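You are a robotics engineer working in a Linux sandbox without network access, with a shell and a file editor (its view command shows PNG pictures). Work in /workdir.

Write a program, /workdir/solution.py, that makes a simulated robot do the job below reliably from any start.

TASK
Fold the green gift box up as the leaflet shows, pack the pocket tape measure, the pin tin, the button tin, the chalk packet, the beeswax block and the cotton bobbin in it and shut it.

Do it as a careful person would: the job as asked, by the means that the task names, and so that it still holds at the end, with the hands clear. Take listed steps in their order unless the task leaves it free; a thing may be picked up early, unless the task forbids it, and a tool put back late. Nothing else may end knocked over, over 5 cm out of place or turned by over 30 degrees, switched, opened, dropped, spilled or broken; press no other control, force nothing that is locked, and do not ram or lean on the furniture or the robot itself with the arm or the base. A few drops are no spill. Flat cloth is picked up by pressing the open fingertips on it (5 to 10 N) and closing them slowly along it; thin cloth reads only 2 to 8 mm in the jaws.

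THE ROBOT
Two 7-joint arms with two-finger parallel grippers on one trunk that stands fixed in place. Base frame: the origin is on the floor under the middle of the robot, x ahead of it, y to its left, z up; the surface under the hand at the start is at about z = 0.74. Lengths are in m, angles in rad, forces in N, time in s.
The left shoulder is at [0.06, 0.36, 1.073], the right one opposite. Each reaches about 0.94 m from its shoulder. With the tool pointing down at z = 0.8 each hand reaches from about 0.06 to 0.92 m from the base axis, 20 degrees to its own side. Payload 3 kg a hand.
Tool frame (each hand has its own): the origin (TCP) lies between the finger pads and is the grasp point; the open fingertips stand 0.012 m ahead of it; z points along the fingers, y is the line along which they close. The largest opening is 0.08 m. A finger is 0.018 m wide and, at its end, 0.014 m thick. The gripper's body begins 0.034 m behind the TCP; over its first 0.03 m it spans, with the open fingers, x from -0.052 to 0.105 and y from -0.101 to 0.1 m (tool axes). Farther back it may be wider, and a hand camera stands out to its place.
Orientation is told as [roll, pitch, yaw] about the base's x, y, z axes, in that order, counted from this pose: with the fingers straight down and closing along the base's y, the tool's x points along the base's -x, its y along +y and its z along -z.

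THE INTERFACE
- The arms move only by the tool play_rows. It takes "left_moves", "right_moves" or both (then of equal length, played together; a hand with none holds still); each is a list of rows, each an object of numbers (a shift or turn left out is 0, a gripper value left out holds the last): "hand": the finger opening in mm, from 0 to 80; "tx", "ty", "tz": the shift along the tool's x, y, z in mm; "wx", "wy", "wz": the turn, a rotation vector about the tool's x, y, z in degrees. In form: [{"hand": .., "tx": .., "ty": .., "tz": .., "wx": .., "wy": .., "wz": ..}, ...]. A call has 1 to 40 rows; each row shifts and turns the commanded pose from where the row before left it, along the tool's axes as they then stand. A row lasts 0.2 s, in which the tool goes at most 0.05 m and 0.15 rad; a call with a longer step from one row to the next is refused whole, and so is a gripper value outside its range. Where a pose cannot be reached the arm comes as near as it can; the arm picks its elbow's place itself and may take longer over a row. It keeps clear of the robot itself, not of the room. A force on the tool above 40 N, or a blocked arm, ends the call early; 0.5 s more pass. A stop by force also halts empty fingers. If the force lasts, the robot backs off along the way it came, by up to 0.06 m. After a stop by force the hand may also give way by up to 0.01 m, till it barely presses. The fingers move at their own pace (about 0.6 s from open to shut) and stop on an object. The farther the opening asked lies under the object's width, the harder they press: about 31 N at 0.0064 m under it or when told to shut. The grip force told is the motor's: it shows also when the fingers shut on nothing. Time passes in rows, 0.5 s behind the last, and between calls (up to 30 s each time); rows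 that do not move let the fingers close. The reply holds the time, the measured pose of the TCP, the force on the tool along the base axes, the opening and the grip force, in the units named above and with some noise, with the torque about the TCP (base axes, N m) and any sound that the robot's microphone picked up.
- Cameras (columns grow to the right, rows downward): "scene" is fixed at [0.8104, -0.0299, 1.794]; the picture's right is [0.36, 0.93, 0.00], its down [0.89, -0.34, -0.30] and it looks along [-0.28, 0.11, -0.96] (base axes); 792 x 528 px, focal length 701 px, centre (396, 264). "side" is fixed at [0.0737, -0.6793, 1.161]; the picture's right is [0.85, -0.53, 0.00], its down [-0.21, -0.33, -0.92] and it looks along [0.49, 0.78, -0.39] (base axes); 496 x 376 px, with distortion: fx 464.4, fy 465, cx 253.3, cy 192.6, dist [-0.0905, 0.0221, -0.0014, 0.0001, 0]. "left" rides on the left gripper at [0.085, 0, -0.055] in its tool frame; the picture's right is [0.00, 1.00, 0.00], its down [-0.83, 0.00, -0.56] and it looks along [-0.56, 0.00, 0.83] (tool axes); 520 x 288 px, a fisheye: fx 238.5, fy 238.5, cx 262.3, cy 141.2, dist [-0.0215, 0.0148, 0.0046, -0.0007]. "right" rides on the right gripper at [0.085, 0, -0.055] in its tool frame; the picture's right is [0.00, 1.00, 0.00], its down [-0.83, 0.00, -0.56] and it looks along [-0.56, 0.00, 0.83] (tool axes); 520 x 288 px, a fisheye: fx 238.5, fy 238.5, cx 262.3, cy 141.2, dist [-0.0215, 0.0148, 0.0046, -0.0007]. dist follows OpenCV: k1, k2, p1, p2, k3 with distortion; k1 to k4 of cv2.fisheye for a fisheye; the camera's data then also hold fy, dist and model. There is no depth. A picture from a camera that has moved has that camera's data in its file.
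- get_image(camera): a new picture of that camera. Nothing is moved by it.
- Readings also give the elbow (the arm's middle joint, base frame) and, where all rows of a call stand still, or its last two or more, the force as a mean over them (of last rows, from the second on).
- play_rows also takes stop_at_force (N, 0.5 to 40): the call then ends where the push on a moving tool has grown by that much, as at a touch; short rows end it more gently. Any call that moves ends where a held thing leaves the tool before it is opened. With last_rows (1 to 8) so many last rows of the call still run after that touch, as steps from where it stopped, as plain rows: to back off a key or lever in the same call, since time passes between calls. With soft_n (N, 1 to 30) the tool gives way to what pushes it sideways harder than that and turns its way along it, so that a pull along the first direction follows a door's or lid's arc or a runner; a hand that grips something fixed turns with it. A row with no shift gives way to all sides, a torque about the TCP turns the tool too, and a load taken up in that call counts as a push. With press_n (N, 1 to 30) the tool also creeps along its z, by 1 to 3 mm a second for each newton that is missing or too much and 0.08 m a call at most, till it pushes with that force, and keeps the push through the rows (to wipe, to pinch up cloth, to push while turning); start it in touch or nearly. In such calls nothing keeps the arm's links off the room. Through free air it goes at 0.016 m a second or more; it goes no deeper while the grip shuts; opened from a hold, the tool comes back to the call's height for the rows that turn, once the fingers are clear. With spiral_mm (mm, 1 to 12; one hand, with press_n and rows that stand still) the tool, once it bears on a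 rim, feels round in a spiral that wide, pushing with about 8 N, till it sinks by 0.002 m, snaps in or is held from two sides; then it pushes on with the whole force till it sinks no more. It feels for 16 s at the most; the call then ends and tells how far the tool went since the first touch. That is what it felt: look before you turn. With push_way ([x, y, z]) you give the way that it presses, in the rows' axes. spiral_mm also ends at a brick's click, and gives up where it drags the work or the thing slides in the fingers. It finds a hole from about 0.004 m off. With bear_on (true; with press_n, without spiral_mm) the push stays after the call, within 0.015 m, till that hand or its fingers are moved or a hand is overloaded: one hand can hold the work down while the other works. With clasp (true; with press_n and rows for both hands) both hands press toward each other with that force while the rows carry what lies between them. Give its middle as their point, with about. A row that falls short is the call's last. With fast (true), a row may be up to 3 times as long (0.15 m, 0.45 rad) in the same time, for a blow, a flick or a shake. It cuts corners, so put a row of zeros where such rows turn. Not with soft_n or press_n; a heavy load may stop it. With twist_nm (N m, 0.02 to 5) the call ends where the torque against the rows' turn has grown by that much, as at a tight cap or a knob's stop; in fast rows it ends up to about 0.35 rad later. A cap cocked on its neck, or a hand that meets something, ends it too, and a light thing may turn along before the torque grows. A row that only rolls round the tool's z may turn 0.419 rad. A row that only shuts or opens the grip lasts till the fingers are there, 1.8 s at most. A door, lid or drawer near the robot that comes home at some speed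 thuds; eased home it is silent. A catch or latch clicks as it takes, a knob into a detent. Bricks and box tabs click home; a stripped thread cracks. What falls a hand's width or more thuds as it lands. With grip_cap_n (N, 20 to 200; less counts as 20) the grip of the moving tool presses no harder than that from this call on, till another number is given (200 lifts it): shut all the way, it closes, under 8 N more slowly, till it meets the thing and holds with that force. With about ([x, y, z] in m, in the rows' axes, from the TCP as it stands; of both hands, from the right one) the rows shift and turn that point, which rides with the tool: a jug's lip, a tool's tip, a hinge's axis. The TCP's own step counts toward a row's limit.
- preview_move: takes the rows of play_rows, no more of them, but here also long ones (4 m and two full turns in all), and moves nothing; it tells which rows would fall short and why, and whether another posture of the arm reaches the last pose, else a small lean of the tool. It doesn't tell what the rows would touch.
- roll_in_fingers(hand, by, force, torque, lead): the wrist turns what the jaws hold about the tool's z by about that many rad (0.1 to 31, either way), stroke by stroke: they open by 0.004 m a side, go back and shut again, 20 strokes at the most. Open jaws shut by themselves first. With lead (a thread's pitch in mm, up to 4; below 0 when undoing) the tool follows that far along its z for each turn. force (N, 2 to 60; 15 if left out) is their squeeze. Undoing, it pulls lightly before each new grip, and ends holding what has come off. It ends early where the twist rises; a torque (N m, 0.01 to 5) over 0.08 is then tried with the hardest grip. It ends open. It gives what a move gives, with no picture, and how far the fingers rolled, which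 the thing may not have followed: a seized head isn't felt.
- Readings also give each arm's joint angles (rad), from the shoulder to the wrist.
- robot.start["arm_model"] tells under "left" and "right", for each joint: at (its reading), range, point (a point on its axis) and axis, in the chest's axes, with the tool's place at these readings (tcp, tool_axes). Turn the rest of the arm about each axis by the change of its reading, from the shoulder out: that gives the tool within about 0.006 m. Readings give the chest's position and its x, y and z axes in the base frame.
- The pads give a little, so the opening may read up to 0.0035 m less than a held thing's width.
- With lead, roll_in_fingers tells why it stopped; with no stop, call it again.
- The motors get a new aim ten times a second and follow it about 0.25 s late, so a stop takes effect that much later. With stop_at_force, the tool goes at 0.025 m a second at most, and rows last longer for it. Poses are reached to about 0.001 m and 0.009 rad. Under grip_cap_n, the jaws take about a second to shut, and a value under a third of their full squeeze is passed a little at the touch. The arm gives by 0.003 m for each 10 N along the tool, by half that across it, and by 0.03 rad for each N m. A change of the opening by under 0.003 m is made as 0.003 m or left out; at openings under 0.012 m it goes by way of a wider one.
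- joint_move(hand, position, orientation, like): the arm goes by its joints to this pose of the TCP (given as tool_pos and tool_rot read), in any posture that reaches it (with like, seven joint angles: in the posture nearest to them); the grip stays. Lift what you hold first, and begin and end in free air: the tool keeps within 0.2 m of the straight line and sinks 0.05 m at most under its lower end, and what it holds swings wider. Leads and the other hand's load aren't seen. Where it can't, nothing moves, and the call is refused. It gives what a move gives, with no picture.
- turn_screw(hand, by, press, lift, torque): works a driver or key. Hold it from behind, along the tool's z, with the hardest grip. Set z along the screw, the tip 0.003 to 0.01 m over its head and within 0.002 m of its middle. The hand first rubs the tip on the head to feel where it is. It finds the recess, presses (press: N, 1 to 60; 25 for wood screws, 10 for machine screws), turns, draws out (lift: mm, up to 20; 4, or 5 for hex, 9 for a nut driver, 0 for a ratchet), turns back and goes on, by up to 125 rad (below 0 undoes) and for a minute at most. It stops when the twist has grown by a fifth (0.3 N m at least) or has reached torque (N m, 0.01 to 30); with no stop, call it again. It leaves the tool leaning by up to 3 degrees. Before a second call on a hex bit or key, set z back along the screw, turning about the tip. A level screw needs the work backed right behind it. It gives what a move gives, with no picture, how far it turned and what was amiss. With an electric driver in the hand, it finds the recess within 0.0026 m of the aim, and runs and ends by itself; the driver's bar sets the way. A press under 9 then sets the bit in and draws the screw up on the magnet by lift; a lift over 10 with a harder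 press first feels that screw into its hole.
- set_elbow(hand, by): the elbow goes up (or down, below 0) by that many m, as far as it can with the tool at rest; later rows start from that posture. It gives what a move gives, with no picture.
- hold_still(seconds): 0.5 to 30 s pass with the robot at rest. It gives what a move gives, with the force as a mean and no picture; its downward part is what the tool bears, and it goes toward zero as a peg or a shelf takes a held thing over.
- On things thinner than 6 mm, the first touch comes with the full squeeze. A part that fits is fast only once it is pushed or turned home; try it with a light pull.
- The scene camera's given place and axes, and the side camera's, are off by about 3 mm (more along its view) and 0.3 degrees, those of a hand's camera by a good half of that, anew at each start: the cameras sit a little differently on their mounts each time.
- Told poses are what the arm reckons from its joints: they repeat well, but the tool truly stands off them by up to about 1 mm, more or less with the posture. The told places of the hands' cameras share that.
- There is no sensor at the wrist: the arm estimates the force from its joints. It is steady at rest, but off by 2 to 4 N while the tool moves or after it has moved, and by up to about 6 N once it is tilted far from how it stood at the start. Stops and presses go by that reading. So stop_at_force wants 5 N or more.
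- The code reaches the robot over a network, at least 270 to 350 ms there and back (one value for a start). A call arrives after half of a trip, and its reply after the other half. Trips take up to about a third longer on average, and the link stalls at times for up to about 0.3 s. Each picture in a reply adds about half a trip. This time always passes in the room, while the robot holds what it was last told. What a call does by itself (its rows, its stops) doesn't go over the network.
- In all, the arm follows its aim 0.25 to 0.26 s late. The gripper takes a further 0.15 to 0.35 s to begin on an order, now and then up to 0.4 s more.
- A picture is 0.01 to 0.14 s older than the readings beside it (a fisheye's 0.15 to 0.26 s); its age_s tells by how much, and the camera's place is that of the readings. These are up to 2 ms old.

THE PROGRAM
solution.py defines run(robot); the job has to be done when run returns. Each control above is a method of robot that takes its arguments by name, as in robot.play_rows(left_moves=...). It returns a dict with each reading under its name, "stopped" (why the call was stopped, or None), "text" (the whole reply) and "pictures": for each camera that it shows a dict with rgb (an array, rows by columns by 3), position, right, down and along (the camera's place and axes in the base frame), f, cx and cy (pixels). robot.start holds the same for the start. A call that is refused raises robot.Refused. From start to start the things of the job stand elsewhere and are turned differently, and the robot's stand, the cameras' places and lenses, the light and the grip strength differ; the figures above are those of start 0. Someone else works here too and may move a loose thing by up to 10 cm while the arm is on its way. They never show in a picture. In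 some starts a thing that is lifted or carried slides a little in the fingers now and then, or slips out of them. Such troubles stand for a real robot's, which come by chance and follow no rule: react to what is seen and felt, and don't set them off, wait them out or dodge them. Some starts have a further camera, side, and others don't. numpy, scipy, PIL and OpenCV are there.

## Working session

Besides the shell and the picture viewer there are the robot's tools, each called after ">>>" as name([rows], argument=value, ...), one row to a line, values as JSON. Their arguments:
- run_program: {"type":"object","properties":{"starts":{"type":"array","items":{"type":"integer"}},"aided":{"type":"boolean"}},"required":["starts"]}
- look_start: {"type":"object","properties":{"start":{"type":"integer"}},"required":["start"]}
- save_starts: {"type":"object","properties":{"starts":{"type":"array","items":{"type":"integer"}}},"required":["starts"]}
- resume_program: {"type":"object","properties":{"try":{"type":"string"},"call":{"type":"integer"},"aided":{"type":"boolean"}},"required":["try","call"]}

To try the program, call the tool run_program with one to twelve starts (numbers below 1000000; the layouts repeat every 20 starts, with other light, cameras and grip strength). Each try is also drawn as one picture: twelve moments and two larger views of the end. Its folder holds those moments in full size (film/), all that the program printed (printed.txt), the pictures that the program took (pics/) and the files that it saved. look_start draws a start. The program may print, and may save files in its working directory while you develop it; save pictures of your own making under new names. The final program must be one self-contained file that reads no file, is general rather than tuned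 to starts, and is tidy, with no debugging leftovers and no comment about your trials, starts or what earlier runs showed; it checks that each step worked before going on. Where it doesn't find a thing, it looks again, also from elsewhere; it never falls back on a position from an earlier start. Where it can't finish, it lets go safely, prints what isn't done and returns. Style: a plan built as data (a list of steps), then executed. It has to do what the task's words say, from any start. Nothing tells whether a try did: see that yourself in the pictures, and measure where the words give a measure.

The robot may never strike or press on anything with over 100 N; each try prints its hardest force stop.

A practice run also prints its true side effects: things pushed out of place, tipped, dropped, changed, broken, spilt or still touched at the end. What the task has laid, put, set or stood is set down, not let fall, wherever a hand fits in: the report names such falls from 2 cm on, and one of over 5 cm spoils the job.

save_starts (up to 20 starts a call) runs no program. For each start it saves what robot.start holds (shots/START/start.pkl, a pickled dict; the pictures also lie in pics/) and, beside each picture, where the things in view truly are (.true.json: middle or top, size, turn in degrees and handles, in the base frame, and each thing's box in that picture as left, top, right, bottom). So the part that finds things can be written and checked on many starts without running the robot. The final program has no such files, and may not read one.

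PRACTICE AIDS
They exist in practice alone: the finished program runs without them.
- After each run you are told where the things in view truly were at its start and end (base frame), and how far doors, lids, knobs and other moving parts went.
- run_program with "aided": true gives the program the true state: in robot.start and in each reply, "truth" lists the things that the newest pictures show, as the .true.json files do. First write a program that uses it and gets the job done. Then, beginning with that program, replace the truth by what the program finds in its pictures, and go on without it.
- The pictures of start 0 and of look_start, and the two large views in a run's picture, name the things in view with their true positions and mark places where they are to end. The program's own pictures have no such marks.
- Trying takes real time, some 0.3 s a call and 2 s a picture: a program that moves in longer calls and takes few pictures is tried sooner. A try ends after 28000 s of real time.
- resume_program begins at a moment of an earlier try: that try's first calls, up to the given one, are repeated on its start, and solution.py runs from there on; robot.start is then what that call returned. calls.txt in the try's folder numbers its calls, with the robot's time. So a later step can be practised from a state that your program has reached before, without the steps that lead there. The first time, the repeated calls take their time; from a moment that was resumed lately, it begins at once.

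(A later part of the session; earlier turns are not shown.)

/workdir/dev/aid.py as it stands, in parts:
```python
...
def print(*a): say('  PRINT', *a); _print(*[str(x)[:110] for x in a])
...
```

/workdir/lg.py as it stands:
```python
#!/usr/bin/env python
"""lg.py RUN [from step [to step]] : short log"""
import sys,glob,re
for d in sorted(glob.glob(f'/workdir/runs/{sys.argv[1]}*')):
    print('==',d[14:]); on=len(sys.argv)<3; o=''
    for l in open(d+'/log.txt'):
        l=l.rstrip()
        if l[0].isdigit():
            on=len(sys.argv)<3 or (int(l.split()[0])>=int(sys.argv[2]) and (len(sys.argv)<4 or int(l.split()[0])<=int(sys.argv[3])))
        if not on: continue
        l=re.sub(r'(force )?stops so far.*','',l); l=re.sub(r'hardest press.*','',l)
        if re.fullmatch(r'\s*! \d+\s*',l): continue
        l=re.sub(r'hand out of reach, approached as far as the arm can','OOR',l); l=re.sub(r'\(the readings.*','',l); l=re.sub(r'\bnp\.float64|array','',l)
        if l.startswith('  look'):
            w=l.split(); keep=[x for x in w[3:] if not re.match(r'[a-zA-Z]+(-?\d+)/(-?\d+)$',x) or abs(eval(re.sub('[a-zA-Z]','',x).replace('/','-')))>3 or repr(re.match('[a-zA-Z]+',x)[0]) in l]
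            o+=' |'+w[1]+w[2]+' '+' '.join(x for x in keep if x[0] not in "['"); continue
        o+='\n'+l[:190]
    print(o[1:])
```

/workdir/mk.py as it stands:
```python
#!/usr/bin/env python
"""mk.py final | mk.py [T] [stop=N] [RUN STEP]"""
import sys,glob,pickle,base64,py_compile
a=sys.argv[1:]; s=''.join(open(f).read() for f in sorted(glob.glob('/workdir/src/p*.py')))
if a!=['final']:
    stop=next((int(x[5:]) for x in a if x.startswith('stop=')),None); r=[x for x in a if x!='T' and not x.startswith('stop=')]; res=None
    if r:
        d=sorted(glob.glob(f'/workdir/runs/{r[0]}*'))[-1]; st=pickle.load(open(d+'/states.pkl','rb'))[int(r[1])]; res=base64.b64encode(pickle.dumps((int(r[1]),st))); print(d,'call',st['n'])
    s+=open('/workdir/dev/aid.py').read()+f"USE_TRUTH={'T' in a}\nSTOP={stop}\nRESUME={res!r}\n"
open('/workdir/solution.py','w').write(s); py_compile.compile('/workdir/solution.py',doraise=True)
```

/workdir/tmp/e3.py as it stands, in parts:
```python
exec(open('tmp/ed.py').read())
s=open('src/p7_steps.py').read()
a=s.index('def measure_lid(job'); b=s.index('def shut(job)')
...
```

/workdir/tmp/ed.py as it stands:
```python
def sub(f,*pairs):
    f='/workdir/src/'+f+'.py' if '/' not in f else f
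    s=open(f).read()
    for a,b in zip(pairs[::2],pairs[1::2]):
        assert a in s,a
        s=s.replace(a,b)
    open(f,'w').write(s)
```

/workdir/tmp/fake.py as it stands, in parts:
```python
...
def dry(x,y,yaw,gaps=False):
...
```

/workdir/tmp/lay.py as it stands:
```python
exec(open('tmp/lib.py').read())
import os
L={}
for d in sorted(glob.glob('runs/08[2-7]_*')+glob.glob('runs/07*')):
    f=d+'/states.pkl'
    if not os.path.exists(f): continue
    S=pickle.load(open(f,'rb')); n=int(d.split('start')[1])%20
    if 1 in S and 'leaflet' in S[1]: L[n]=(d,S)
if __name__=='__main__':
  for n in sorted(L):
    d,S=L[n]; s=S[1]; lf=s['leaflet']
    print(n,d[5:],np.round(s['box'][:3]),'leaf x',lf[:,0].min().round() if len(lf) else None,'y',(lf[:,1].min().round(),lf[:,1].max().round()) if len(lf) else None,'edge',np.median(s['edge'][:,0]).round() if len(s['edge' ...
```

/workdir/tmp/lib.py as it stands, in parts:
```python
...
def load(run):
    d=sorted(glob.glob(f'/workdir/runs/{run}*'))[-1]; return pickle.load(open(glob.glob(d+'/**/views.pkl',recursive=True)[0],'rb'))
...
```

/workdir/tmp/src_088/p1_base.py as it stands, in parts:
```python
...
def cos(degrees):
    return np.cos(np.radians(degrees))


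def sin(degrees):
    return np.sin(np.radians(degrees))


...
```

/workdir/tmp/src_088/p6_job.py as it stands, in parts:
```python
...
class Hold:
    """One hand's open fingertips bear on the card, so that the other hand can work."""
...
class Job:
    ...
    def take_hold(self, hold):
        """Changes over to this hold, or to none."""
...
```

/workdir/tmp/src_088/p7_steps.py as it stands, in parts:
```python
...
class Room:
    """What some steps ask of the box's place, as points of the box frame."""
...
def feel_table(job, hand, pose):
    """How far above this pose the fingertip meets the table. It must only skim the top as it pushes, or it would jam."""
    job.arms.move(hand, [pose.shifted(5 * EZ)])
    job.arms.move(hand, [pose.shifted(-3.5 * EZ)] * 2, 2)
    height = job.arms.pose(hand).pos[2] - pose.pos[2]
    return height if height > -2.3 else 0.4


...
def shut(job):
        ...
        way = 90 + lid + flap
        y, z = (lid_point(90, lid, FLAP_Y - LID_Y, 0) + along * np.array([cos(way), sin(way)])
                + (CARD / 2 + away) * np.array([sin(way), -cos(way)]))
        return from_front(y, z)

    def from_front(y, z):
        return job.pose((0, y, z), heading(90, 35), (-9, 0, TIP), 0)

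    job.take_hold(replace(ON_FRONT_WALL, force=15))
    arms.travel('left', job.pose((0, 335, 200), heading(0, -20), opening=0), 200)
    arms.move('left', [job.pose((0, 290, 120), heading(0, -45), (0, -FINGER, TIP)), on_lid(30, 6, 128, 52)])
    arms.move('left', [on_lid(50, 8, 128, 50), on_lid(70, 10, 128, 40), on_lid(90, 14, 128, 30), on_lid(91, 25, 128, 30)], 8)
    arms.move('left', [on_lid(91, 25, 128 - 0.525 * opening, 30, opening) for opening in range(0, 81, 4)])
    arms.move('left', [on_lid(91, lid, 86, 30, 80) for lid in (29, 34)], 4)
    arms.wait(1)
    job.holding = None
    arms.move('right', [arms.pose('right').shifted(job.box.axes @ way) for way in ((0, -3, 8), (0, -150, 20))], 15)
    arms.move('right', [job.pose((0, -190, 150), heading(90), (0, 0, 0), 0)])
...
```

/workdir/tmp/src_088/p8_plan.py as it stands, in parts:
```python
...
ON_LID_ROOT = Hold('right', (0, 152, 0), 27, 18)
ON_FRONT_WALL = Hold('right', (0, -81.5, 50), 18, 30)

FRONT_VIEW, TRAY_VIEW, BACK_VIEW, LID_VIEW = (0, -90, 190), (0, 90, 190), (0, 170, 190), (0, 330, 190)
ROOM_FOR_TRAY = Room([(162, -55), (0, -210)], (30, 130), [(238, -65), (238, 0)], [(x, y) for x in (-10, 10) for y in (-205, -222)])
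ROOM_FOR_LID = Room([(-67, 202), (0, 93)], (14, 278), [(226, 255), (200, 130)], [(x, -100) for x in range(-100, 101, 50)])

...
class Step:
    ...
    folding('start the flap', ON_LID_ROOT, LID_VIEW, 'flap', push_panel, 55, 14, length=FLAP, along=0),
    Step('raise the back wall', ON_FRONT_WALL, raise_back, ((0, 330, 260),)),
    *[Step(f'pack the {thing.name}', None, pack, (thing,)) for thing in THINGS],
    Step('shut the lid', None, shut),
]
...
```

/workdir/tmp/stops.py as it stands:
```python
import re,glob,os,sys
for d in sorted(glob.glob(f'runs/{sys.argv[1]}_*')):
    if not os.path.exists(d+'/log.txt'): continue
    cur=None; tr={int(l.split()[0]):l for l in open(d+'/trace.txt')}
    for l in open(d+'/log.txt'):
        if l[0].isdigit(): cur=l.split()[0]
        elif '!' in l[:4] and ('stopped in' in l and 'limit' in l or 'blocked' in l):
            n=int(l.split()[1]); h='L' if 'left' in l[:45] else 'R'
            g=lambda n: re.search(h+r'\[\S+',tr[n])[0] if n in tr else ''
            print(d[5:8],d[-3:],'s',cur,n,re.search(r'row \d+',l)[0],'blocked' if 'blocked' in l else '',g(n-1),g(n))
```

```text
truly, at the start (base frame, m): green gift box middle [0.501, 0.095, 0.741], turned 2.0 degrees; pocket tape measure middle [0.587, -0.342, 0.749], turned -22.0 degrees; green gift box inside top [0.501, 0.097, 0.743], turned 2.0 degrees; pin tin middle [0.53, -0.19, 0.748], turned 149.0 degrees; button tin middle [0.464, -0.265, 0.749], turned -102.0 degrees; chalk packet middle [0.452, -0.161, 0.748], turned 87.0 degrees; beeswax block middle [0.666, -0.098, 0.749], turned 93.0 degrees; cotton bobbin middle [0.708, -0.276, 0.749], turned 39.0 degrees; green gift box back wall middle [0.498, 0.202, 0.741], turned to -0.0 degrees (shut 90.0, open 0.0);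 green gift box right side middle [0.618, 0.099, 0.741], turned to 0.0 degrees (shut 90.0, open 0.0); green gift box right back ear middle [0.614, 0.205, 0.741], turned to 0.0 degrees (shut 90.0, open 0.0); green gift box front wall middle [0.504, -0.012, 0.741], turned to -0.0 degrees (shut 90.0, open 0.0); green gift box left side middle [0.384, 0.091, 0.741], turned to 0.0 degrees (shut 90.0, open 0.0); green gift box left back ear middle [0.381, 0.198, 0.741], turned to 0.0 degrees (shut 90.0, open 0.0); green gift box right front ear middle [0.621, -0.008, 0.741], turned to -0.0 degrees (shut 90.0, open 0.0); green gift box wall top middle [0.505, -0.04, 0.741], turned to -0.0 degrees (shut 90.0, open 0.0)
truly, at the end (base frame, m): green gift box middle [0.517, -0.008, 0.741], turned 0.0 degrees; pocket tape measure middle [0.465, -0.036, 0.752], turned -20.0 degrees; green gift box inside top [0.517, -0.006, 0.743], turned 0.0 degrees; pin tin middle [0.458, 0.028, 0.751], turned -89.0 degrees; button tin middle [0.569, -0.039, 0.752], turned -112.0 degrees; chalk packet middle [0.573, 0.031, 0.751], turned 91.0 degrees; beeswax block middle [0.516, 0.033, 0.752], turned 90.0 degrees; cotton bobbin middle [0.518, -0.029, 0.752], turned 37.0 degrees; green gift box wall top middle [0.517, -0.087, 0.792], turned to 85.1 degrees (shut 90.0, open 0.0); green gift box front wall middle [0.517, -0.09, 0.767], turned to 89.4 degrees (shut 90.0, open 0.0); green gift box lid flap middle [0.517, -0.078, 0.769], turned to 86.7 degrees (shut 90.0, open 0.0); green gift box inner wall middle [0.517, -0.083, 0.767], turned to 94.1 degrees (shut 90.0, open 0.0); green gift box right front ear middle [0.58, -0.086, 0.767], turned to 89.6 degrees (shut 90.0, open 0.0); green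 gift box left front ear middle [0.455, -0.087, 0.767], turned to 89.6 degrees (shut 90.0, open 0.0); green gift box lid middle [0.517, -0.001, 0.791], turned to 93.0 degrees (shut 90.0, open 0.0); green gift box left lid wing middle [0.433, -0.005, 0.772], turned to 99.2 degrees (shut 90.0, open 0.0)
truly, parts that move: green gift box back wall turns from 90 (shut) to 0 (open) degrees: -0 at the start, -0.7 to 90.5 on the way, 87.6 at the end; green gift box right side turns from 90 (shut) to 0 (open) degrees: 0 at the start, 0 to 139.9 on the way, 89.3 at the end; green gift box right back ear turns from 90 (shut) to 0 (open) degrees: 0 at the start, -8.1 to 144.4 on the way, 89.5 at the end; green gift box front wall turns from 90 (shut) to 0 (open) degrees: -0 at the start, -0 to 90.9 on the way, 89.4 at the end; green gift box left side turns from 90 (shut) to 0 (open) degrees: 0 at the start, 0 to 141 on the way, 89.3 at the end; green gift box left back ear turns from 90 (shut) to 0 (open) degrees: 0 at the start, -10.4 to 143.5 on the way, 89.5 at the end; green gift box right front ear turns from 90 (shut) to 0 (open) degrees: -0 at the start, -7.9 to 140.4 on the way, 89.6 at the end; green gift box wall top turns from 90 (shut) to 0 (open) degrees: -0 at the start, -0 to 96.9 on the way, 85.1 at the end
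raise the back wall: stopped in row 7 (right hand): the force on the tool passed its limit at 40 N (the readin
shut the lid: stopped in row 11 (right hand): the force on the tool passed its limit at 40 N (the readings are
shut the lid: stopped in row 7 (right hand): the force on the tool passed its limit at 40 N (the readings are 
done

start 274: the program ran to its end; ended at 1042 s after 426 calls; force stops 0; side effects: none; picture: runs/088_start274/film.png
truly, at the start (base frame, m): green gift box middle [0.477, 0.194, 0.741], turned 17.0 degrees; pocket tape measure middle [0.49, -0.076, 0.749], turned 9.0 degrees; green gift box inside top [0.476, 0.196, 0.743], turned 17.0 degrees; pin tin middle [0.363, -0.185, 0.748], turned -119.0 degrees; button tin middle [0.372, -0.08, 0.749], turned -42.0 degrees; chalk packet middle [0.455, -0.274, 0.748], turned 79.0 degrees; beeswax block middle [0.541, -0.203, 0.749], turned -65.0 degrees; cotton bobbin middle [0.579, -0.101, 0.749], turned -93.0 degrees; green gift box right front ear middle [0.619, 0.126, 0.741], turned to -0.0 degrees (shut 90.0, open 0.0); green gift box right side middle [0.588, 0.229, 0.741], turned to 0.0 degrees (shut 90.0, open 0.0); green gift box front wall middle [0.508, 0.092, 0.741], turned to -0.0 degrees (shut 90.0, open 0.0); green gift box wall top middle [0.516, 0.065, 0.741], turned to -0.0 degrees (shut 90.0, open 0.0); leaflet middle [0.814, 0.261, 0.873], turned -100.0 degrees; green gift box inner wall middle [0.524, 0.039, 0.741], turned to -0.0 degrees (shut 90.0, open 0.0); green gift box right back ear middle [0.557, 0.33, 0.741], turned to 0.0 degrees (shut 90.0, open 0.0); green gift box back wall middle [0.445, 0.297, 0.741], turned to -0.0 degrees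 (shut 90.0, open 0.0)
truly, at the end (base frame, m): green gift box middle [0.448, 0.16, 0.741], turned -2.0 degrees; pocket tape measure middle [0.397, 0.134, 0.752], turned 7.0 degrees; green gift box inside top [0.448, 0.162, 0.743], turned -2.0 degrees; pin tin middle [0.393, 0.197, 0.751], turned -93.0 degrees; button tin middle [0.501, 0.126, 0.752], turned -34.0 degrees; chalk packet middle [0.507, 0.195, 0.751], turned 87.0 degrees; beeswax block middle [0.448, 0.202, 0.752], turned -92.0 degrees; cotton bobbin middle [0.447, 0.14, 0.752], turned -87.0 degrees; green gift box wall top middle [0.445, 0.082, 0.792], turned to 84.8 degrees (shut 90.0, open 0.0); green gift box front wall middle [0.445, 0.079, 0.767], turned to 89.4 degrees (shut 90.0, open 0.0); green gift box inner wall middle [0.445, 0.086, 0.768], turned to 94.3 degrees (shut 90.0, open 0.0); green gift box lid flap middle [0.445, 0.09, 0.765], turned to 85.3 degrees (shut 90.0, open 0.0); green gift box right front ear middle [0.507, 0.079, 0.767], turned to 89.6 degrees (shut 90.0, open 0.0); green gift box left front ear middle [0.382, 0.085, 0.767], turned to 89.6 degrees (shut 90.0, open 0.0); green gift box lid middle [0.448, 0.167, 0.789], turned to 94.4 degrees (shut 90.0, open 0.0); green gift box right lid wing middle [0.535, 0.161, 0.769], turned to 90.7 degrees (shut 90.0, open 0.0)
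truly, parts that move: green gift box right front ear turns from 90 (shut) to 0 (open) degrees: -0 at the start, -7.6 to 140.3 on the way, 89.6 at the end; green gift box right side turns from 90 (shut) to 0 (open) degrees: 0 at the start, 0 to 139.8 on the way, 89.6 at the end; green gift box front wall turns from 90 (shut) to 0 (open) degrees: -0 at the start, -0 to 90.5 on the way, 89.4 at the end; green gift box wall top turns from 90 (shut) to 0 (open) degrees: -0 at the start, -0 to 96.7 on the way, 84.8 at the end; green gift box inner wall turns from 90 (shut) to 0 (open) degrees: -0 at the start, -0 to 103.1 on the way, 94.3 at the end; green gift box right back ear turns from 90 (shut) to 0 (open) degrees: 0 at the start, -7.8 to 144.2 on the way, 89.5 at the end; green gift box back wall turns from 90 (shut) to 0 (open) degrees: -0 at the start, -0.4 to 90.5 on the way, 87.6 at the end; green gift box left back ear turns from 90 (shut) to 0 (open) degrees: 0 at the start, -9.9 to 142.9 on the way, 89.5 at the end
crease the near wing: the right hand falls short of its pose
pack the beeswax block: stopped in row 4 (right hand): the held thing left the tool; the commanded pose is now
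done

start 275: the program ran to its end; ended at 1010 s after 392 calls; force stops 1, the hardest at 40 N; side effects: none; picture: runs/088_start275/film.png
truly, at the start (base frame, m): green gift box middle [0.637, 0.104, 0.741], turned 8.0 degrees; pocket tape measure middle [0.667, -0.345, 0.749], turned -119.0 degrees; green gift box inside top [0.637, 0.106, 0.743], turned 8.0 degrees; pin tin middle [0.56, -0.366, 0.748], turned 78.0 degrees; button tin middle [0.505, -0.202, 0.749], turned 118.0 degrees; chalk packet middle [0.435, -0.337, 0.748], turned 167.0 degrees; beeswax block middle [0.651, -0.172, 0.749], turned -89.0 degrees; cotton bobbin middle [0.714, -0.27, 0.749], turned -9.0 degrees; green gift box left side middle [0.521, 0.088, 0.741], turned to 0.0 degrees (shut 90.0, open 0.0); green gift box left front ear middle [0.537, -0.019, 0.741], turned to -0.0 degrees (shut 90.0, open 0.0); green gift box left back ear middle [0.507, 0.193, 0.741], turned to 0.0 degrees (shut 90.0, open 0.0); green gift box front wall middle [0.652, -0.002, 0.741], turned to -0.0 degrees (shut 90.0, open 0.0); green gift box back wall middle [0.622, 0.21, 0.741], turned to -0.0 degrees (shut 90.0, open 0.0); green gift box wall top middle [0.656, -0.03, 0.741], turned to -0.0 degrees (shut 90.0, open 0.0); green gift box left lid wing middle [0.502, 0.298, 0.741], turned to 0.0 degrees (shut 90.0, open 0.0); green gift box inner wall middle [0.66, -0.057, 0.741], turned to -0.0 degrees (shut 90.0, open 0.0)
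truly, at the end (base frame, m): green gift box middle [0.561, 0.069, 0.741], turned -1.0 degrees; pocket tape measure middle [0.51, 0.042, 0.752], turned -118.0 degrees; green gift box inside top [0.561, 0.07, 0.743], turned -1.0 degrees; pin tin middle [0.506, 0.107, 0.751], turned 89.0 degrees; button tin middle [0.614, 0.035, 0.752], turned 116.0 degrees; chalk packet middle [0.619, 0.105, 0.751], turned -91.0 degrees; beeswax block middle [0.561, 0.112, 0.752], turned -91.0 degrees; cotton bobbin middle [0.563, 0.048, 0.752], turned -12.0 degrees; green gift box wall top middle [0.56, -0.01, 0.792], turned to 82.2 degrees (shut 90.0, open 0.0); green gift box front wall middle [0.56, -0.013, 0.767], turned to 89.5 degrees (shut 90.0, open 0.0); green gift box lid flap middle [0.56, -0.002, 0.77], turned to 86.9 degrees (shut 90.0, open 0.0); green gift box inner wall middle [0.56, -0.006, 0.768], turned to 96.9 degrees (shut 90.0, open 0.0); green gift box left front ear middle [0.498, -0.009, 0.767], turned to 89.6 degrees (shut 90.0, open 0.0); green gift box right front ear middle [0.623, -0.011, 0.767], turned to 89.6 degrees (shut 90.0, open 0.0); green gift box lid middle [0.561, 0.076, 0.791], turned to 92.8 degrees (shut 90.0, open 0.0); green gift box left lid wing middle [0.477, 0.074, 0.772], turned to 97.9 degrees (shut 90.0, open 0.0)
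truly, parts that move: green gift box left side turns from 90 (shut) to 0 (open) degrees: 0 at the start, 0 to 140.6 on the way, 89.5 at the end; green gift box left front ear turns from 90 (shut) to 0 (open) degrees: -0 at the start, -9.3 to 139 on the way, 89.6 at the end; green gift box left back ear turns from 90 (shut) to 0 (open) degrees: 0 at the start, -9.6 to 145.2 on the way, 89.4 at the end; green gift box front wall turns from 90 (shut) to 0 (open) degrees: -0 at the start, -0 to 91.6 on the way, 89.5 at the end; green gift box back wall turns from 90 (shut) to 0 (open) degrees: -0 at the start, -1.3 to 90.5 on the way, 87.5 at the end; green gift box wall top turns from 90 (shut) to 0 (open) degrees: -0 at the start, -0 to 96.6 on the way, 82.2 at the end; green gift box left lid wing turns from 90 (shut) to 0 (open) degrees: 0 at the start, 0 to 167.1 on the way, 97.9 at the end; green gift box inner wall turns from 90 (shut) to 0 (open) degrees: -0 at the start, -0 to 106.9 on the way, 96.9 at the end
start the flap: stopped in row 5 (left hand): the force on the tool passed its limit at 40 N (the readings are
done

start 278: the program ran to its end; ended at 979 s after 399 calls; force stops 0; side effects: none; picture: runs/088_start278/film.png
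truly, at the start (base frame, m): green gift box middle [0.569, 0.183, 0.741], turned 12.0 degrees; pocket tape measure middle [0.439, -0.01, 0.749], turned -156.0 degrees; green gift box inside top [0.569, 0.185, 0.743], turned 12.0 degrees; pin tin middle [0.516, -0.093, 0.748], turned 19.0 degrees; button tin middle [0.626, -0.182, 0.749], turned -162.0 degrees; chalk packet middle [0.622, -0.295, 0.748], turned -127.0 degrees; beeswax block middle [0.589, -0.087, 0.749], turned 72.0 degrees; cotton bobbin middle [0.709, -0.197, 0.749], turned -154.0 degrees; green gift box left side middle [0.455, 0.159, 0.741], turned to 0.0 degrees (shut 90.0, open 0.0); green gift box front wall middle [0.592, 0.079, 0.741], turned to -0.0 degrees (shut 90.0, open 0.0); green gift box left front ear middle [0.478, 0.054, 0.741], turned to -0.0 degrees (shut 90.0, open 0.0); green gift box wall top middle [0.598, 0.051, 0.741], turned to -0.0 degrees (shut 90.0, open 0.0); green gift box inner wall middle [0.603, 0.024, 0.741], turned to -0.0 degrees (shut 90.0, open 0.0); green gift box back wall middle [0.547, 0.288, 0.741], turned to -0.0 degrees (shut 90.0, open 0.0); green gift box left back ear middle [0.433, 0.263, 0.741], turned to 0.0 degrees (shut 90.0, open 0.0); green gift box right side middle [0.684, 0.208, 0.741], turned to 0.0 degrees (shut 90.0, open 0.0)
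truly, at the end (base frame, m): green gift box middle [0.49, 0.144, 0.741], turned 4.0 degrees; pocket tape measure middle [0.442, 0.11, 0.752], turned -163.0 degrees; green gift box inside top [0.49, 0.146, 0.743], turned 4.0 degrees; pin tin middle [0.429, 0.177, 0.751], turned 94.0 degrees; button tin middle [0.547, 0.117, 0.752], turned -154.0 degrees; chalk packet middle [0.543, 0.185, 0.751], turned -85.0 degrees; beeswax block middle [0.487, 0.186, 0.752], turned 95.0 degrees; cotton bobbin middle [0.492, 0.123, 0.752], turned -159.0 degrees; green gift box wall top middle [0.496, 0.066, 0.792], turned to 80.9 degrees (shut 90.0, open 0.0); green gift box front wall middle [0.497, 0.063, 0.767], turned to 89.5 degrees (shut 90.0, open 0.0); green gift box inner wall middle [0.496, 0.07, 0.768], turned to 98.2 degrees (shut 90.0, open 0.0); green gift box lid flap middle [0.496, 0.074, 0.767], turned to 85.7 degrees (shut 90.0, open 0.0); green gift box right front ear middle [0.559, 0.071, 0.767], turned to 89.6 degrees (shut 90.0, open 0.0); green gift box left front ear middle [0.434, 0.062, 0.767], turned to 89.6 degrees (shut 90.0, open 0.0); green gift box lid middle [0.49, 0.151, 0.789], turned to 94.0 degrees (shut 90.0, open 0.0); green gift box right lid wing middle [0.577, 0.155, 0.77], turned to 90.6 degrees (shut 90.0, open 0.0)
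truly, parts that move: green gift box left side turns from 90 (shut) to 0 (open) degrees: 0 at the start, 0 to 139.7 on the way, 89.5 at the end; green gift box front wall turns from 90 (shut) to 0 (open) degrees: -0 at the start, -0 to 90.5 on the way, 89.5 at the end; green gift box left front ear turns from 90 (shut) to 0 (open) degrees: -0 at the start, -7.5 to 137 on the way, 89.6 at the end; green gift box wall top turns from 90 (shut) to 0 (open) degrees: -0 at the start, -0 to 94.7 on the way, 80.9 at the end; green gift box inner wall turns from 90 (shut) to 0 (open) degrees: -0 at the start, -0 to 107.4 on the way, 98.2 at the end; green gift box back wall turns from 90 (shut) to 0 (open) degrees: -0 at the start, -0.3 to 90.5 on the way, 87.6 at the end; green gift box left back ear turns from 90 (shut) to 0 (open) degrees: 0 at the start, -7.7 to 144.2 on the way, 89.7 at the end; green gift box right side turns from 90 (shut) to 0 (open) degrees: 0 at the start, 0 to 138.5 on the way, 89.5 at the end
done
```

```bash
cd /workdir; python tmp/stops.py 088; grep -h '  table' runs/088_*/log.txt | awk '{printf "%s/%s ",$4,$5}'; echo; cat > tmp/around.py <<'E'
import re,sys,glob
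d=sorted(glob.glob(f'runs/{sys.argv[1]}*'))[-1]; a,b=int(sys.argv[2]),int(sys.argv[3])
for l in open(d+'/trace.txt'):
    n=int(l.split()[0])
    if a<=n<=b:
        x=l.rstrip().split(' J'); print(re.sub(r'\b(ns|fs|nfe|ffe|T|I|F|nbe|fbe|nw|fw)\d+ ','',x[0]),*([x[1]] if 'J' in sys.argv else []))
E
for s in 264 266 267 268 271; do n=$(python tmp/stops.py 088 | grep "^088 $s s 15" | head -1 | awk '{print $5}'); echo $s; python tmp/around.py 088_start$s $((n-4)) $((n+2)); done
```

```text
088 264 s 15 226 row 30  R[2,-79,67]F1,-4,15w80e7 R[3,-79,69]F0,-2,3w80e8
088 266 s 15 251 row 5  R[-0,-79,68]F-1,-5,17w80e7 R[0,-79,68]F1,1,-1w80e7
088 267 s 15 235 row 3  R[0,-83,66]F-1,-0,18w80e8 R[1,-82,68]F-1,2,4w80e9
088 268 s 15 218 row 13  R[2,-80,67]F-1,-3,17w80e6 R[2,-80,69]F-2,-2,2w80e8
088 271 s 15 212 row 7  R[2,-79,68]F-2,-5,16w80e5 R[3,-79,68]F-2,-1,1w80e5
088 271 s 22 348 row 11  R[0,-80,68]F-2,-3,14w80e5 R[0,-80,69]F0,-1,3w80e5
088 271 s 22 366 row 7  R[0,-80,68]F-1,-2,12w79e4 R[1,-80,68]F0,-2,3w79e4
088 275 s 14 209 row 5  L[-0,347,17]F-1,-0,0w0e0 L[-0,345,12]F-2,-3,4w9e4
1.1/F7 -3.7/F0 0.6/F10 0.8/F9 1.2/F9 0.2/F10 0.3/F13 0.2/F6 -3.6/F0 0.3/F10 -3.5/F-0 -0.7/F10 -0.5/F12 -0.1/F5 -0.2/F7 0.0/F10 -0.2/F5 -0.1/F6 0.2/F8 0.3/F11 0.6/F7 -3.6/F2 0.5/F8 -3.3/F-1 0.3/F9 0.3/F8 0.5/F6 0.5/F8 0.6/F15 0.6/F7 0.4/F10 0.4/F14 0.9/F9 -3.9/F0 0.5/F11 -3.3/F3 1.1/F12 0.6/F12 0.1/F8 0.2/F8 0.0/F8 0.2/F7 0.3/F10 0.2/F12 0.4/F10 -3.3/F1 0.0/F9 -3.6/F-0 0.6/F14 0.4/F15 0.6/F10 0.5/F11 0.5/F10 0.7/F10 0.2/F9 0.3/F11 0.3/F7 0.3/F8 0.4/F10 0.4/F8 0.3/F10 0.3/F10 0.1/F6 0.2/F12 0.0/F10 0.1/F10 0.3/F9 0.3/F10 0.1/F6 -3.9/F1 0.3/F10 -2.1/F0 0.3/F8 0.2/F13 
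264
222 t596 502,115 fl93 L[1,295,14]F0,8,-0w0e3 R[2,-79,67]F-0,-5,17w80e6
223 t599 502,115 fl93 L[1,295,14]F0,8,-0w0e3 R[2,-79,67]F-0,-5,17w80e6
224 t605 502,115 L13 fl49 B24 L[1,265,107]F2,1,-1w0e1 R[3,-80,67]F0,-7,16w80e7
225 t607 502,115 L12 fl52 B23 L[1,243,91]F3,2,1w0e1 R[2,-79,67]F1,-4,15w80e7
226 t614 500,113 L12 fl52 B94 L[1,58,184]F2,0,-0w0e1 R[3,-79,69]F0,-2,3w80e8
227 t616 500,113 L12 fl52 B93 L[1,58,196]F1,0,-1w0e0 R[3,-79,69]F0,-2,3w80e0
228 t618 500,113 L5 fl52 B70 L[-5,158,200]F1,0,-0w0e1 R[3,-79,69]F3,-1,2w80e1
266
247 t638 430,144 fl93 L[0,297,13]F-0,3,2w0e1 R[-1,-78,68]F-1,1,14w80e7
248 t640 430,143 fl94 L[0,296,12]F-0,8,2w0e4 R[-0,-77,68]F-2,-4,18w80e7
249 t644 430,143 fl94 L[0,295,12]F-0,8,2w0e4 R[-0,-78,68]F-2,-3,17w80e7
250 t649 431,142 L13 fl42 B23 L[-0,264,106]F-3,0,-2w0e0 R[-0,-79,68]F-1,-5,17w80e7
251 t650 432,122 fl47 B48 L[1,253,97]F-2,0,0w0e13 R[0,-79,68]F1,1,-1w80e7
252 t652 432,122 fl47 B51 L[0,254,110]F-2,1,-1w0e1 R[0,-79,68]F1,1,-1w80e1
253 t654 433,65 L[1,354,200]F-3,-1,-2w0e2 R[0,-79,68]F0,1,-2w80e1
267
231 t617 527,36 L13 fl53 B24 L[2,265,107]F-5,-1,0w0e2 R[0,-84,67]F-1,-4,16w80e8
232 t619 527,36 L12 fl53 B24 L[1,242,91]F-4,0,4w0e1 R[0,-83,67]F-1,-3,16w80e8
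233 t626 527,36 L16 fl53 B91 L[2,58,185]F-2,2,3w0e3 R[0,-83,66]F-1,-0,18w80e8
234 t632 527,36 L16 fl53 B91 L[2,58,185]F-2,1,3w0e3 R[0,-83,66]F-1,-0,18w80e8
235 t633 527,35 L10 fl53 B89 L[3,79,186]F-2,1,1w0e163 R[1,-82,68]F-1,2,4w80e9
236 t635 527,34 L10 fl53 B88 L[1,77,198]F-2,1,1w0e3 R[1,-83,68]F1,-1,6w80e1
237 t637 527,34 L6 fl53 B63 L[14,175,201]F-3,1,2w0e3 R[1,-82,68]F2,5,6w80e0
268
214 t574 437,128 fl93 L[0,295,14]F-1,9,3w0e3 R[1,-80,67]F-1,-2,16w80e6
215 t578 437,128 fl93 L[0,295,14]F-1,9,3w0e3 R[1,-79,67]F-1,-1,16w80e6
216 t584 438,127 L13 fl50 B23 L[0,263,105]F-2,-1,-0w0e1 R[2,-80,67]F-1,-3,16w80e6
217 t586 438,127 L14 fl52 B23 L[0,242,90]F-0,2,2w0e1 R[2,-80,67]F-1,-3,17w80e6
218 t590 437,129 L10 fl57 B62 L[0,185,153]F-2,-2,-2w0e131 R[2,-80,69]F-2,-2,2w80e8
219 t592 436,10 B11 fl53 L[0,185,164]F-1,-1,-1w0e1 R[2,-80,68]F-2,-0,-0w80e1
220 t593 436,10 B11 L[1,286,200]F-2,-2,-0w0e1 R[2,-79,68]F-0,2,-1w80e1
271
208 t552 512,97 fl91 L[-0,297,13]F-0,5,1w0e1 R[1,-78,68]F-2,-3,16w80e5
209 t554 513,95 fl93 L[-1,295,13]F2,8,0w0e3 R[1,-78,68]F-2,-3,15w80e5
210 t558 513,95 fl93 L[-1,295,13]F2,8,0w0e3 R[2,-78,68]F-2,-3,15w80e5
211 t563 513,94 L13 fl53 B24 L[0,264,106]F0,1,-2w0e0 R[2,-79,68]F-2,-5,16w80e5
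212 t566 514,62 L3 fl53 B44 L[1,251,96]F0,0,-1w0e11 R[3,-79,68]F-2,-1,1w80e5
213 t567 514,9 fl52 L[2,252,109]F-1,-1,-1w0e1 R[2,-79,68]F-2,-1,1w80e1
214 t569 514,9 L[3,352,201]F0,-1,1w0e1 R[2,-79,68]F-1,-0,2w80e1
```

```bash
cd /workdir && ./lg.py 088_start274 11 12 | cut -c1-260; n=$(grep -B3 'PRINT crease the near' runs/088_start274/log.txt | grep '  !' | tail -1 | awk '{print $2}'); python tmp/around.py 088_start274 $((n-3)) $n J | cut -c1-200; for s in 262 265 274; do n=$(grep 'left the tool' runs/088_start$s/log.txt | head -1 | awk '{print $2}'); python tmp/around.py 088_start$s $((n-2)) $((n+1)) | sed -E 's/L\[\S+ //'; done; grep -c . runs/088_*/log.txt | head -0; for s in 262 263 264 265 266 267 268 270 271 274 275 278; do echo -n "$s: "; awk '/^[0-9]/{s=$1} /  table/{c[s]++} END{for(k in c) printf "s%s:%s ",k,c[k]; print ""}' runs/088_start$s/log.txt; done
```

```text
== 088_start274
11 turn the near back ear in call 159 t408 444,169,-3 |166l d-0.6,-0.8,0.3 |172r d-0.1,-0.3,0.1 fbe76/84 |178r d0.5,-0.3,0.0 nbe80/83 fbe77/84
12 crease the near wing call 178 t456 444,170,-3
  table 181 0.4 0.4 F8
  ! 184  right OOR: row 3 (row 3: the arm is stretched; short by 0.004 m and 0.0 rad)
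  ! 186  right OOR: row 1 (row 1: the arm is stretched; short by 0.005 m and 0.0 rad)
  PRINT crease the near wing: the right hand falls short of its pose |197l d0.1,-1.0,-0.3 |204r d0.3,-0.8,-0.5 nbe79/83 fbe77/84 nw19/19 |211r d0.1,-0.2,-0.5 nbe78/83 fbe76/84 nw91/91
183 t476 448,170 L[16,275,17]F2,1,24w80e11 R[-75,201,38]F0,-1,2w0e2 1.33,-1.44,-1.95,2.40,-1.38,1.04,-1.19/0.96,1.55,0.90,0.42,-0.94,1.33,-0.22
184 t478 448,170 L[16,275,17]F2,2,24w80e11 R[-73,200,33]F0,1,1w0e7 1.33,-1.44,-1.95,2.40,-1.38,1.04,-1.19/0.96,1.51,0.76,0.48,-0.80,1.28,-0.22
185 t483 448,170 L[16,275,17]F2,1,24w80e11 R[-73,200,33]F-0,0,1w0e0 1.33,-1.44,-1.95,2.40,-1.38,1.04,-1.19/0.96,1.52,0.76,0.47,-0.80,1.29,-0.23
186 t484 448,170 L[16,275,17]F2,1,24w80e11 R[-72,200,30]F-0,0,0w0e95 1.33,-1.44,-1.95,2.40,-1.38,1.04,-1.19/0.97,1.52,0.75,0.46,-0.79,1.28,-0.23
130 t345 482,128 R[1,-77,20]F1,3,4w42e2
131 t346 483,112 R[1,-78,20]F0,1,3w42e2
132 t348 481,125 R[0,-72,19]F-1,2,-1w27e2
133 t354 481,127 R[0,-78,21]F-1,1,6w9e4
242 t632 538,102 L4 fl53 B42 R[63,-244,19]F0,-2,-2w49e1
243 t633 538,102 L4 fl53 B42 R[62,-244,84]F-0,-2,-2w49e1
244 t635 538,102 fl53 R[11,-131,84]F-1,-1,-2w32e110
245 t637 538,102 fl53 R[11,-130,84]F-1,-1,-3w50e0
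133 t346 437,168 R[-0,-77,20]F1,4,3w42e3
134 t347 438,151 R[0,-78,19]F2,1,3w42e2
135 t348 438,164 R[0,-72,19]F1,-1,-1w27e2
136 t354 437,166 R[-0,-79,21]F1,1,4w9e3
262: s2:1 s3:2 s8:1 s12:1 s13:1 s14:1 
263: s2:1 s3:1 s8:1 s12:1 s13:1 s14:1 
264: s2:1 s3:1 s8:1 s12:2 s13:1 s14:1 
265: s2:1 s3:1 s8:1 s12:1 s13:1 s14:1 
266: s2:1 s3:1 s8:1 s12:1 s13:1 s14:1 
267: s2:1 s3:1 s8:1 s12:1 s13:1 s14:1 
268: s2:1 s3:1 s8:1 s12:1 s13:1 s14:1 
270: s2:1 s3:1 s8:1 s12:1 s13:1 s14:1 
271: s2:1 s3:1 s8:1 s12:1 s13:1 s14:1 
274: s2:1 s3:1 s8:1 s12:1 s13:1 s14:1 
275: s2:1 s3:1 s8:1 s12:1 s13:1 s14:1 
278: s2:1 s3:1 s8:1 s12:1 s13:1 s14:1 
```

```bash
cd /workdir && grep -E '^(1|2|9|10|11|12) ' runs/088_start274/log.txt; for s in 262 263 264 265 266 267 268 270 271 274 275 278; do python - <<E
import pickle,numpy as np
S=pickle.load(open('runs/088_start$s/states.pkl','rb')); o=''
for k in (9,10,12):
    x,y,a,_=S[k]['box']; c,s=np.cos(np.radians(a)),np.sin(np.radians(a)); o+=f' | {x:.0f},{y:.0f},{a:.0f} R{np.hypot(x-67*c-202*s-60,y-67*s+202*c+360):.0f}'
print($s,o)
E
done; for s in 262 274; do n=$(grep 'PRINT pack' -B2 runs/088_start$s/log.txt | grep 'left the tool' | head -1 | awk '{print $2}'); python tmp/around.py 088_start$s $((n-2)) $((n+1)) | sed -E 's/L\[\S+ //'; done; ./lg.py 088_start262 19 19; ./lg.py 088_start271 22 22
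```

```text
1 slide the blank within reach call 18 t36 478,194,17
2 start the far side call 53 t121 434,165,1
9 slide the lid within reach call 142 t365 438,166,1
10 turn the far back ear in call 144 t368 438,166,1
11 turn the near back ear in call 159 t408 444,169,-3
12 crease the near wing call 178 t456 444,170,-3
262  | 481,128,5 R763 | 481,128,5 R763 | 488,132,2 R778
263  | 523,187,0 R846 | 494,133,-0 R786 | 503,135,-2 R799
264  | 492,114,-2 R773 | 492,114,-2 R773 | 496,114,-4 R779
265  | 529,123,1 R792 | 531,100,-0 R776 | 535,103,-1 R784
266  | 429,72,-6 R718 | 425,142,1 R762 | 427,143,-0 R766
267  | 519,34,9 R687 | 519,34,9 R687 | 524,33,6 R697
268  | 434,131,0 R757 | 434,131,0 R757 | 435,127,-0 R755
270  | 430,175,-7 R814 | 441,148,-3 R784 | 443,150,-5 R790
271  | 506,96,2 R753 | 506,96,2 R753 | 510,94,0 R758
274  | 438,166,1 R788 | 438,166,1 R788 | 444,170,-3 R804
275  | 549,87,2 R769 | 549,87,2 R769 | 555,89,-2 R783
278  | 503,246,-9 R913 | 482,155,6 R784 | 487,157,4 R794
299 t773 489,132 B42 R[40,36,83]F0,1,-0w39e1
300 t774 489,132 B42 R[39,36,44]F1,0,1w40e1
301 t775 489,132 B42 R[39,36,43]F-1,0,-0w23e23
302 t777 489,132 B42 R[39,36,44]F-1,1,-0w41e0
340 t850 448,168 L4 fl53 B42 R[108,-367,20]F1,-0,0w54e1
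341 t853 448,168 L4 fl53 B42 R[108,-367,19]F0,-0,0w29e0
342 t855 448,168 L4 fl53 B42 R[107,-367,84]F-0,-1,0w18e1
343 t857 448,168 L4 fl53 B42 R[107,-367,84]F-0,-1,0w36e0
== 088_start262
19 pack the chalk packet call 292 t754 489,133,2
  thing chalk packet [ 523. -206.] m0.14 (([ 522., -208.,  748.]), 0, 0)
  ! 301 stopped in row 1 (right hand): the held thing left the tool; the commanded pose is now the measured one
  PRINT pack the chalk packet: stopped in row 1 (right hand): the held thing left the tool; the commanded pose is now the measured one |311r d-0.1,1.5,0.1 nbe78/85 F86/90
== 088_start271
22 shut the lid call 338 t841 516,10,1 |341r d1.1,1.1,-0.3 fl40/53
  ! 348 stopped in row 11 (right hand): the force on the tool passed its limit at 40 N
  PRINT shut the lid: stopped in row 11 (right hand): the force on the tool passed its limit at 40 N  |359r d0.9,-0.0,-0.4 I98/94 fl40/53
  ! 366 stopped in row 7 (right hand): the force on the tool passed its limit at 40 N
  PRINT shut the lid: stopped in row 7 (right hand): the force on the tool passed its limit at 40 N  |377r d0.8,1.1,-0.5 I98/94 fl40/53
  slide 390 6.2 d1.0,-0.1,-0.4 fs88/89 nbe84/90 fbe82/90 B45/90 L38/66 nw97/100 fw89/91 fl40/53
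  slide 392 1.7 d0.9,-0.7,0.4 fs88/89 nbe84/90 fbe82/90 B45/90 L38/68 nw97/100 fw89/91 fl40/53
  PRINT done
```

```bash
cd /workdir && python - <<'E'
exec(open('tmp/ed.py').read())
sub('p8_plan',"ON_FRONT_WALL = Hold('right', (0, -81.5, 50), 18, 30)\n",
"""ON_FRONT_WALL = Hold('right', (0, -78.5, 50), 18, 30)
OVER_FRONT_WALL = Hold('right', (0, -89, 46.7), 16, 24)     # the fingertips hang over the outer edge and bar the box's way
""","Step('raise the back wall', ON_FRONT_WALL","Step('raise the back wall', OVER_FRONT_WALL",
"Room([(-67, 202), (0, 93)]","Room([(-56, 205), (0, 93)]",
"Step('shut the lid', None, shut)","Step('shut the lid', OVER_FRONT_WALL, shut)")
sub('p7_steps',"    job.take_hold(replace(ON_FRONT_WALL, force=15))\n","","height > -2.3","height > -1.4")
E
python tmp/room.py | cut -c1-120; python - <<'E' 2>&1 | tail -3 | cut -c1-300
import sys; sys.argv=['x']
exec(open('/workdir/tmp/fake.py').read().split("if __name__")[0])
for p in ((440,135,0),(520,60,4)): print(dry(*p,True)[0])
E
./mk.py && rm -rf tmp/src_089 && cp -r src tmp/src_089
```

```text
0 [570. 202.  -5.] -> [440 240   0] -> [450 150   4] R 771 L 380 391 gap 35 edge 166 leaf 1342
1 [545. 175.  33.] -> [460 240  -4] -> [500  90   4] R 740 L 409 435 gap 25 edge 216 leaf 33
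2 [576. 107.   1.] -> [440 135   0] -> [440 135   0] R 764 L 392 398 gap 173 edge 108 leaf 78
3 [624. 159.  13.] -> [500 195  -4] -> [500 105   0] R 764 L 450 455 gap 83 edge 117 leaf 78
4 [506. 113. -20.] -> [490 105   0] -> [490 105   0] R 759 L 448 445 gap 141 edge 158 leaf 1284
5 [589. 189. -25.] -> [520  90   4] -> [520  90   4] R 750 L 472 455 gap 83 edge 89 leaf 211
6 [464.  37.  12.] -> [420  75  -8] -> [430 150   4] R 764 L 409 371 gap 185 edge 197 leaf 59
7 [570.  37.   1.] -> [490  60   4] -> [490  60   4] R 709 L 454 425 gap 176 edge 107 leaf 32
8 [389. 112.   7.] -> [440 135   0] -> [440 135   0] R 764 L 392 398 gap 142 edge 210 leaf 1334
9 [562. 165.  25.] -> [480 240  -8] -> [490 120   4] R 762 L 438 426 gap 47 edge 107 leaf 139
10 [542. 231. -51.] -> [450 150   4] -> [450 150   4] R 771 L 389 391 gap 75 edge 115 leaf 1342
11 [502.  94.   2.] -> [502.  94.   2.] -> [502.  94.   2.] R 750 L 459 448 gap 105 edge 167 leaf 1280
12 [485. 120.  23.] -> [470 120   0] -> [470 120   0] R 763 L 424 426 gap 164 edge 186 leaf 1304
13 [601. 270.  30.] -> [510 240 -12] -> [540 135  12] R 774 L 477 439 gap 37 edge 109 leaf 227
14 [476. 194.  17.] -> [430 165   0] -> [440 135   0] R 764 L 376 398 gap 101 edge 156 leaf 62
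15 [636. 103.   8.] -> [530  75   0] -> [530  75   0] R 754 L 495 484 gap 140 edge 198 leaf 32
16 [511. 206.  19.] -> [420 210  -4] -> [450 150   8] R 760 L 370 371 gap 55 edge 166 leaf 24
17 [465. 269.  -9.] -> [465. 269.  -9.] -> [440 135   0] R 764 L 426 398 gap 31 edge 114 leaf 115
18 [570. 181.  12.] -> [490 255 -12] -> [490 135   8] R 763 L 458 409 gap 28 edge 107 leaf 1322
19 [464. 168.   8.] -> [464. 168.   8.] -> [464. 168.   8.] R 783 L 392 390 gap 147 edge 147 leaf 316
{'10 gap': (15, 'body', 'black'), '12 gap': (16, 'black', 'body')}
{'10 gap': (15, 'body', 'black'), '12 gap': (16, 'black', 'body')}
```

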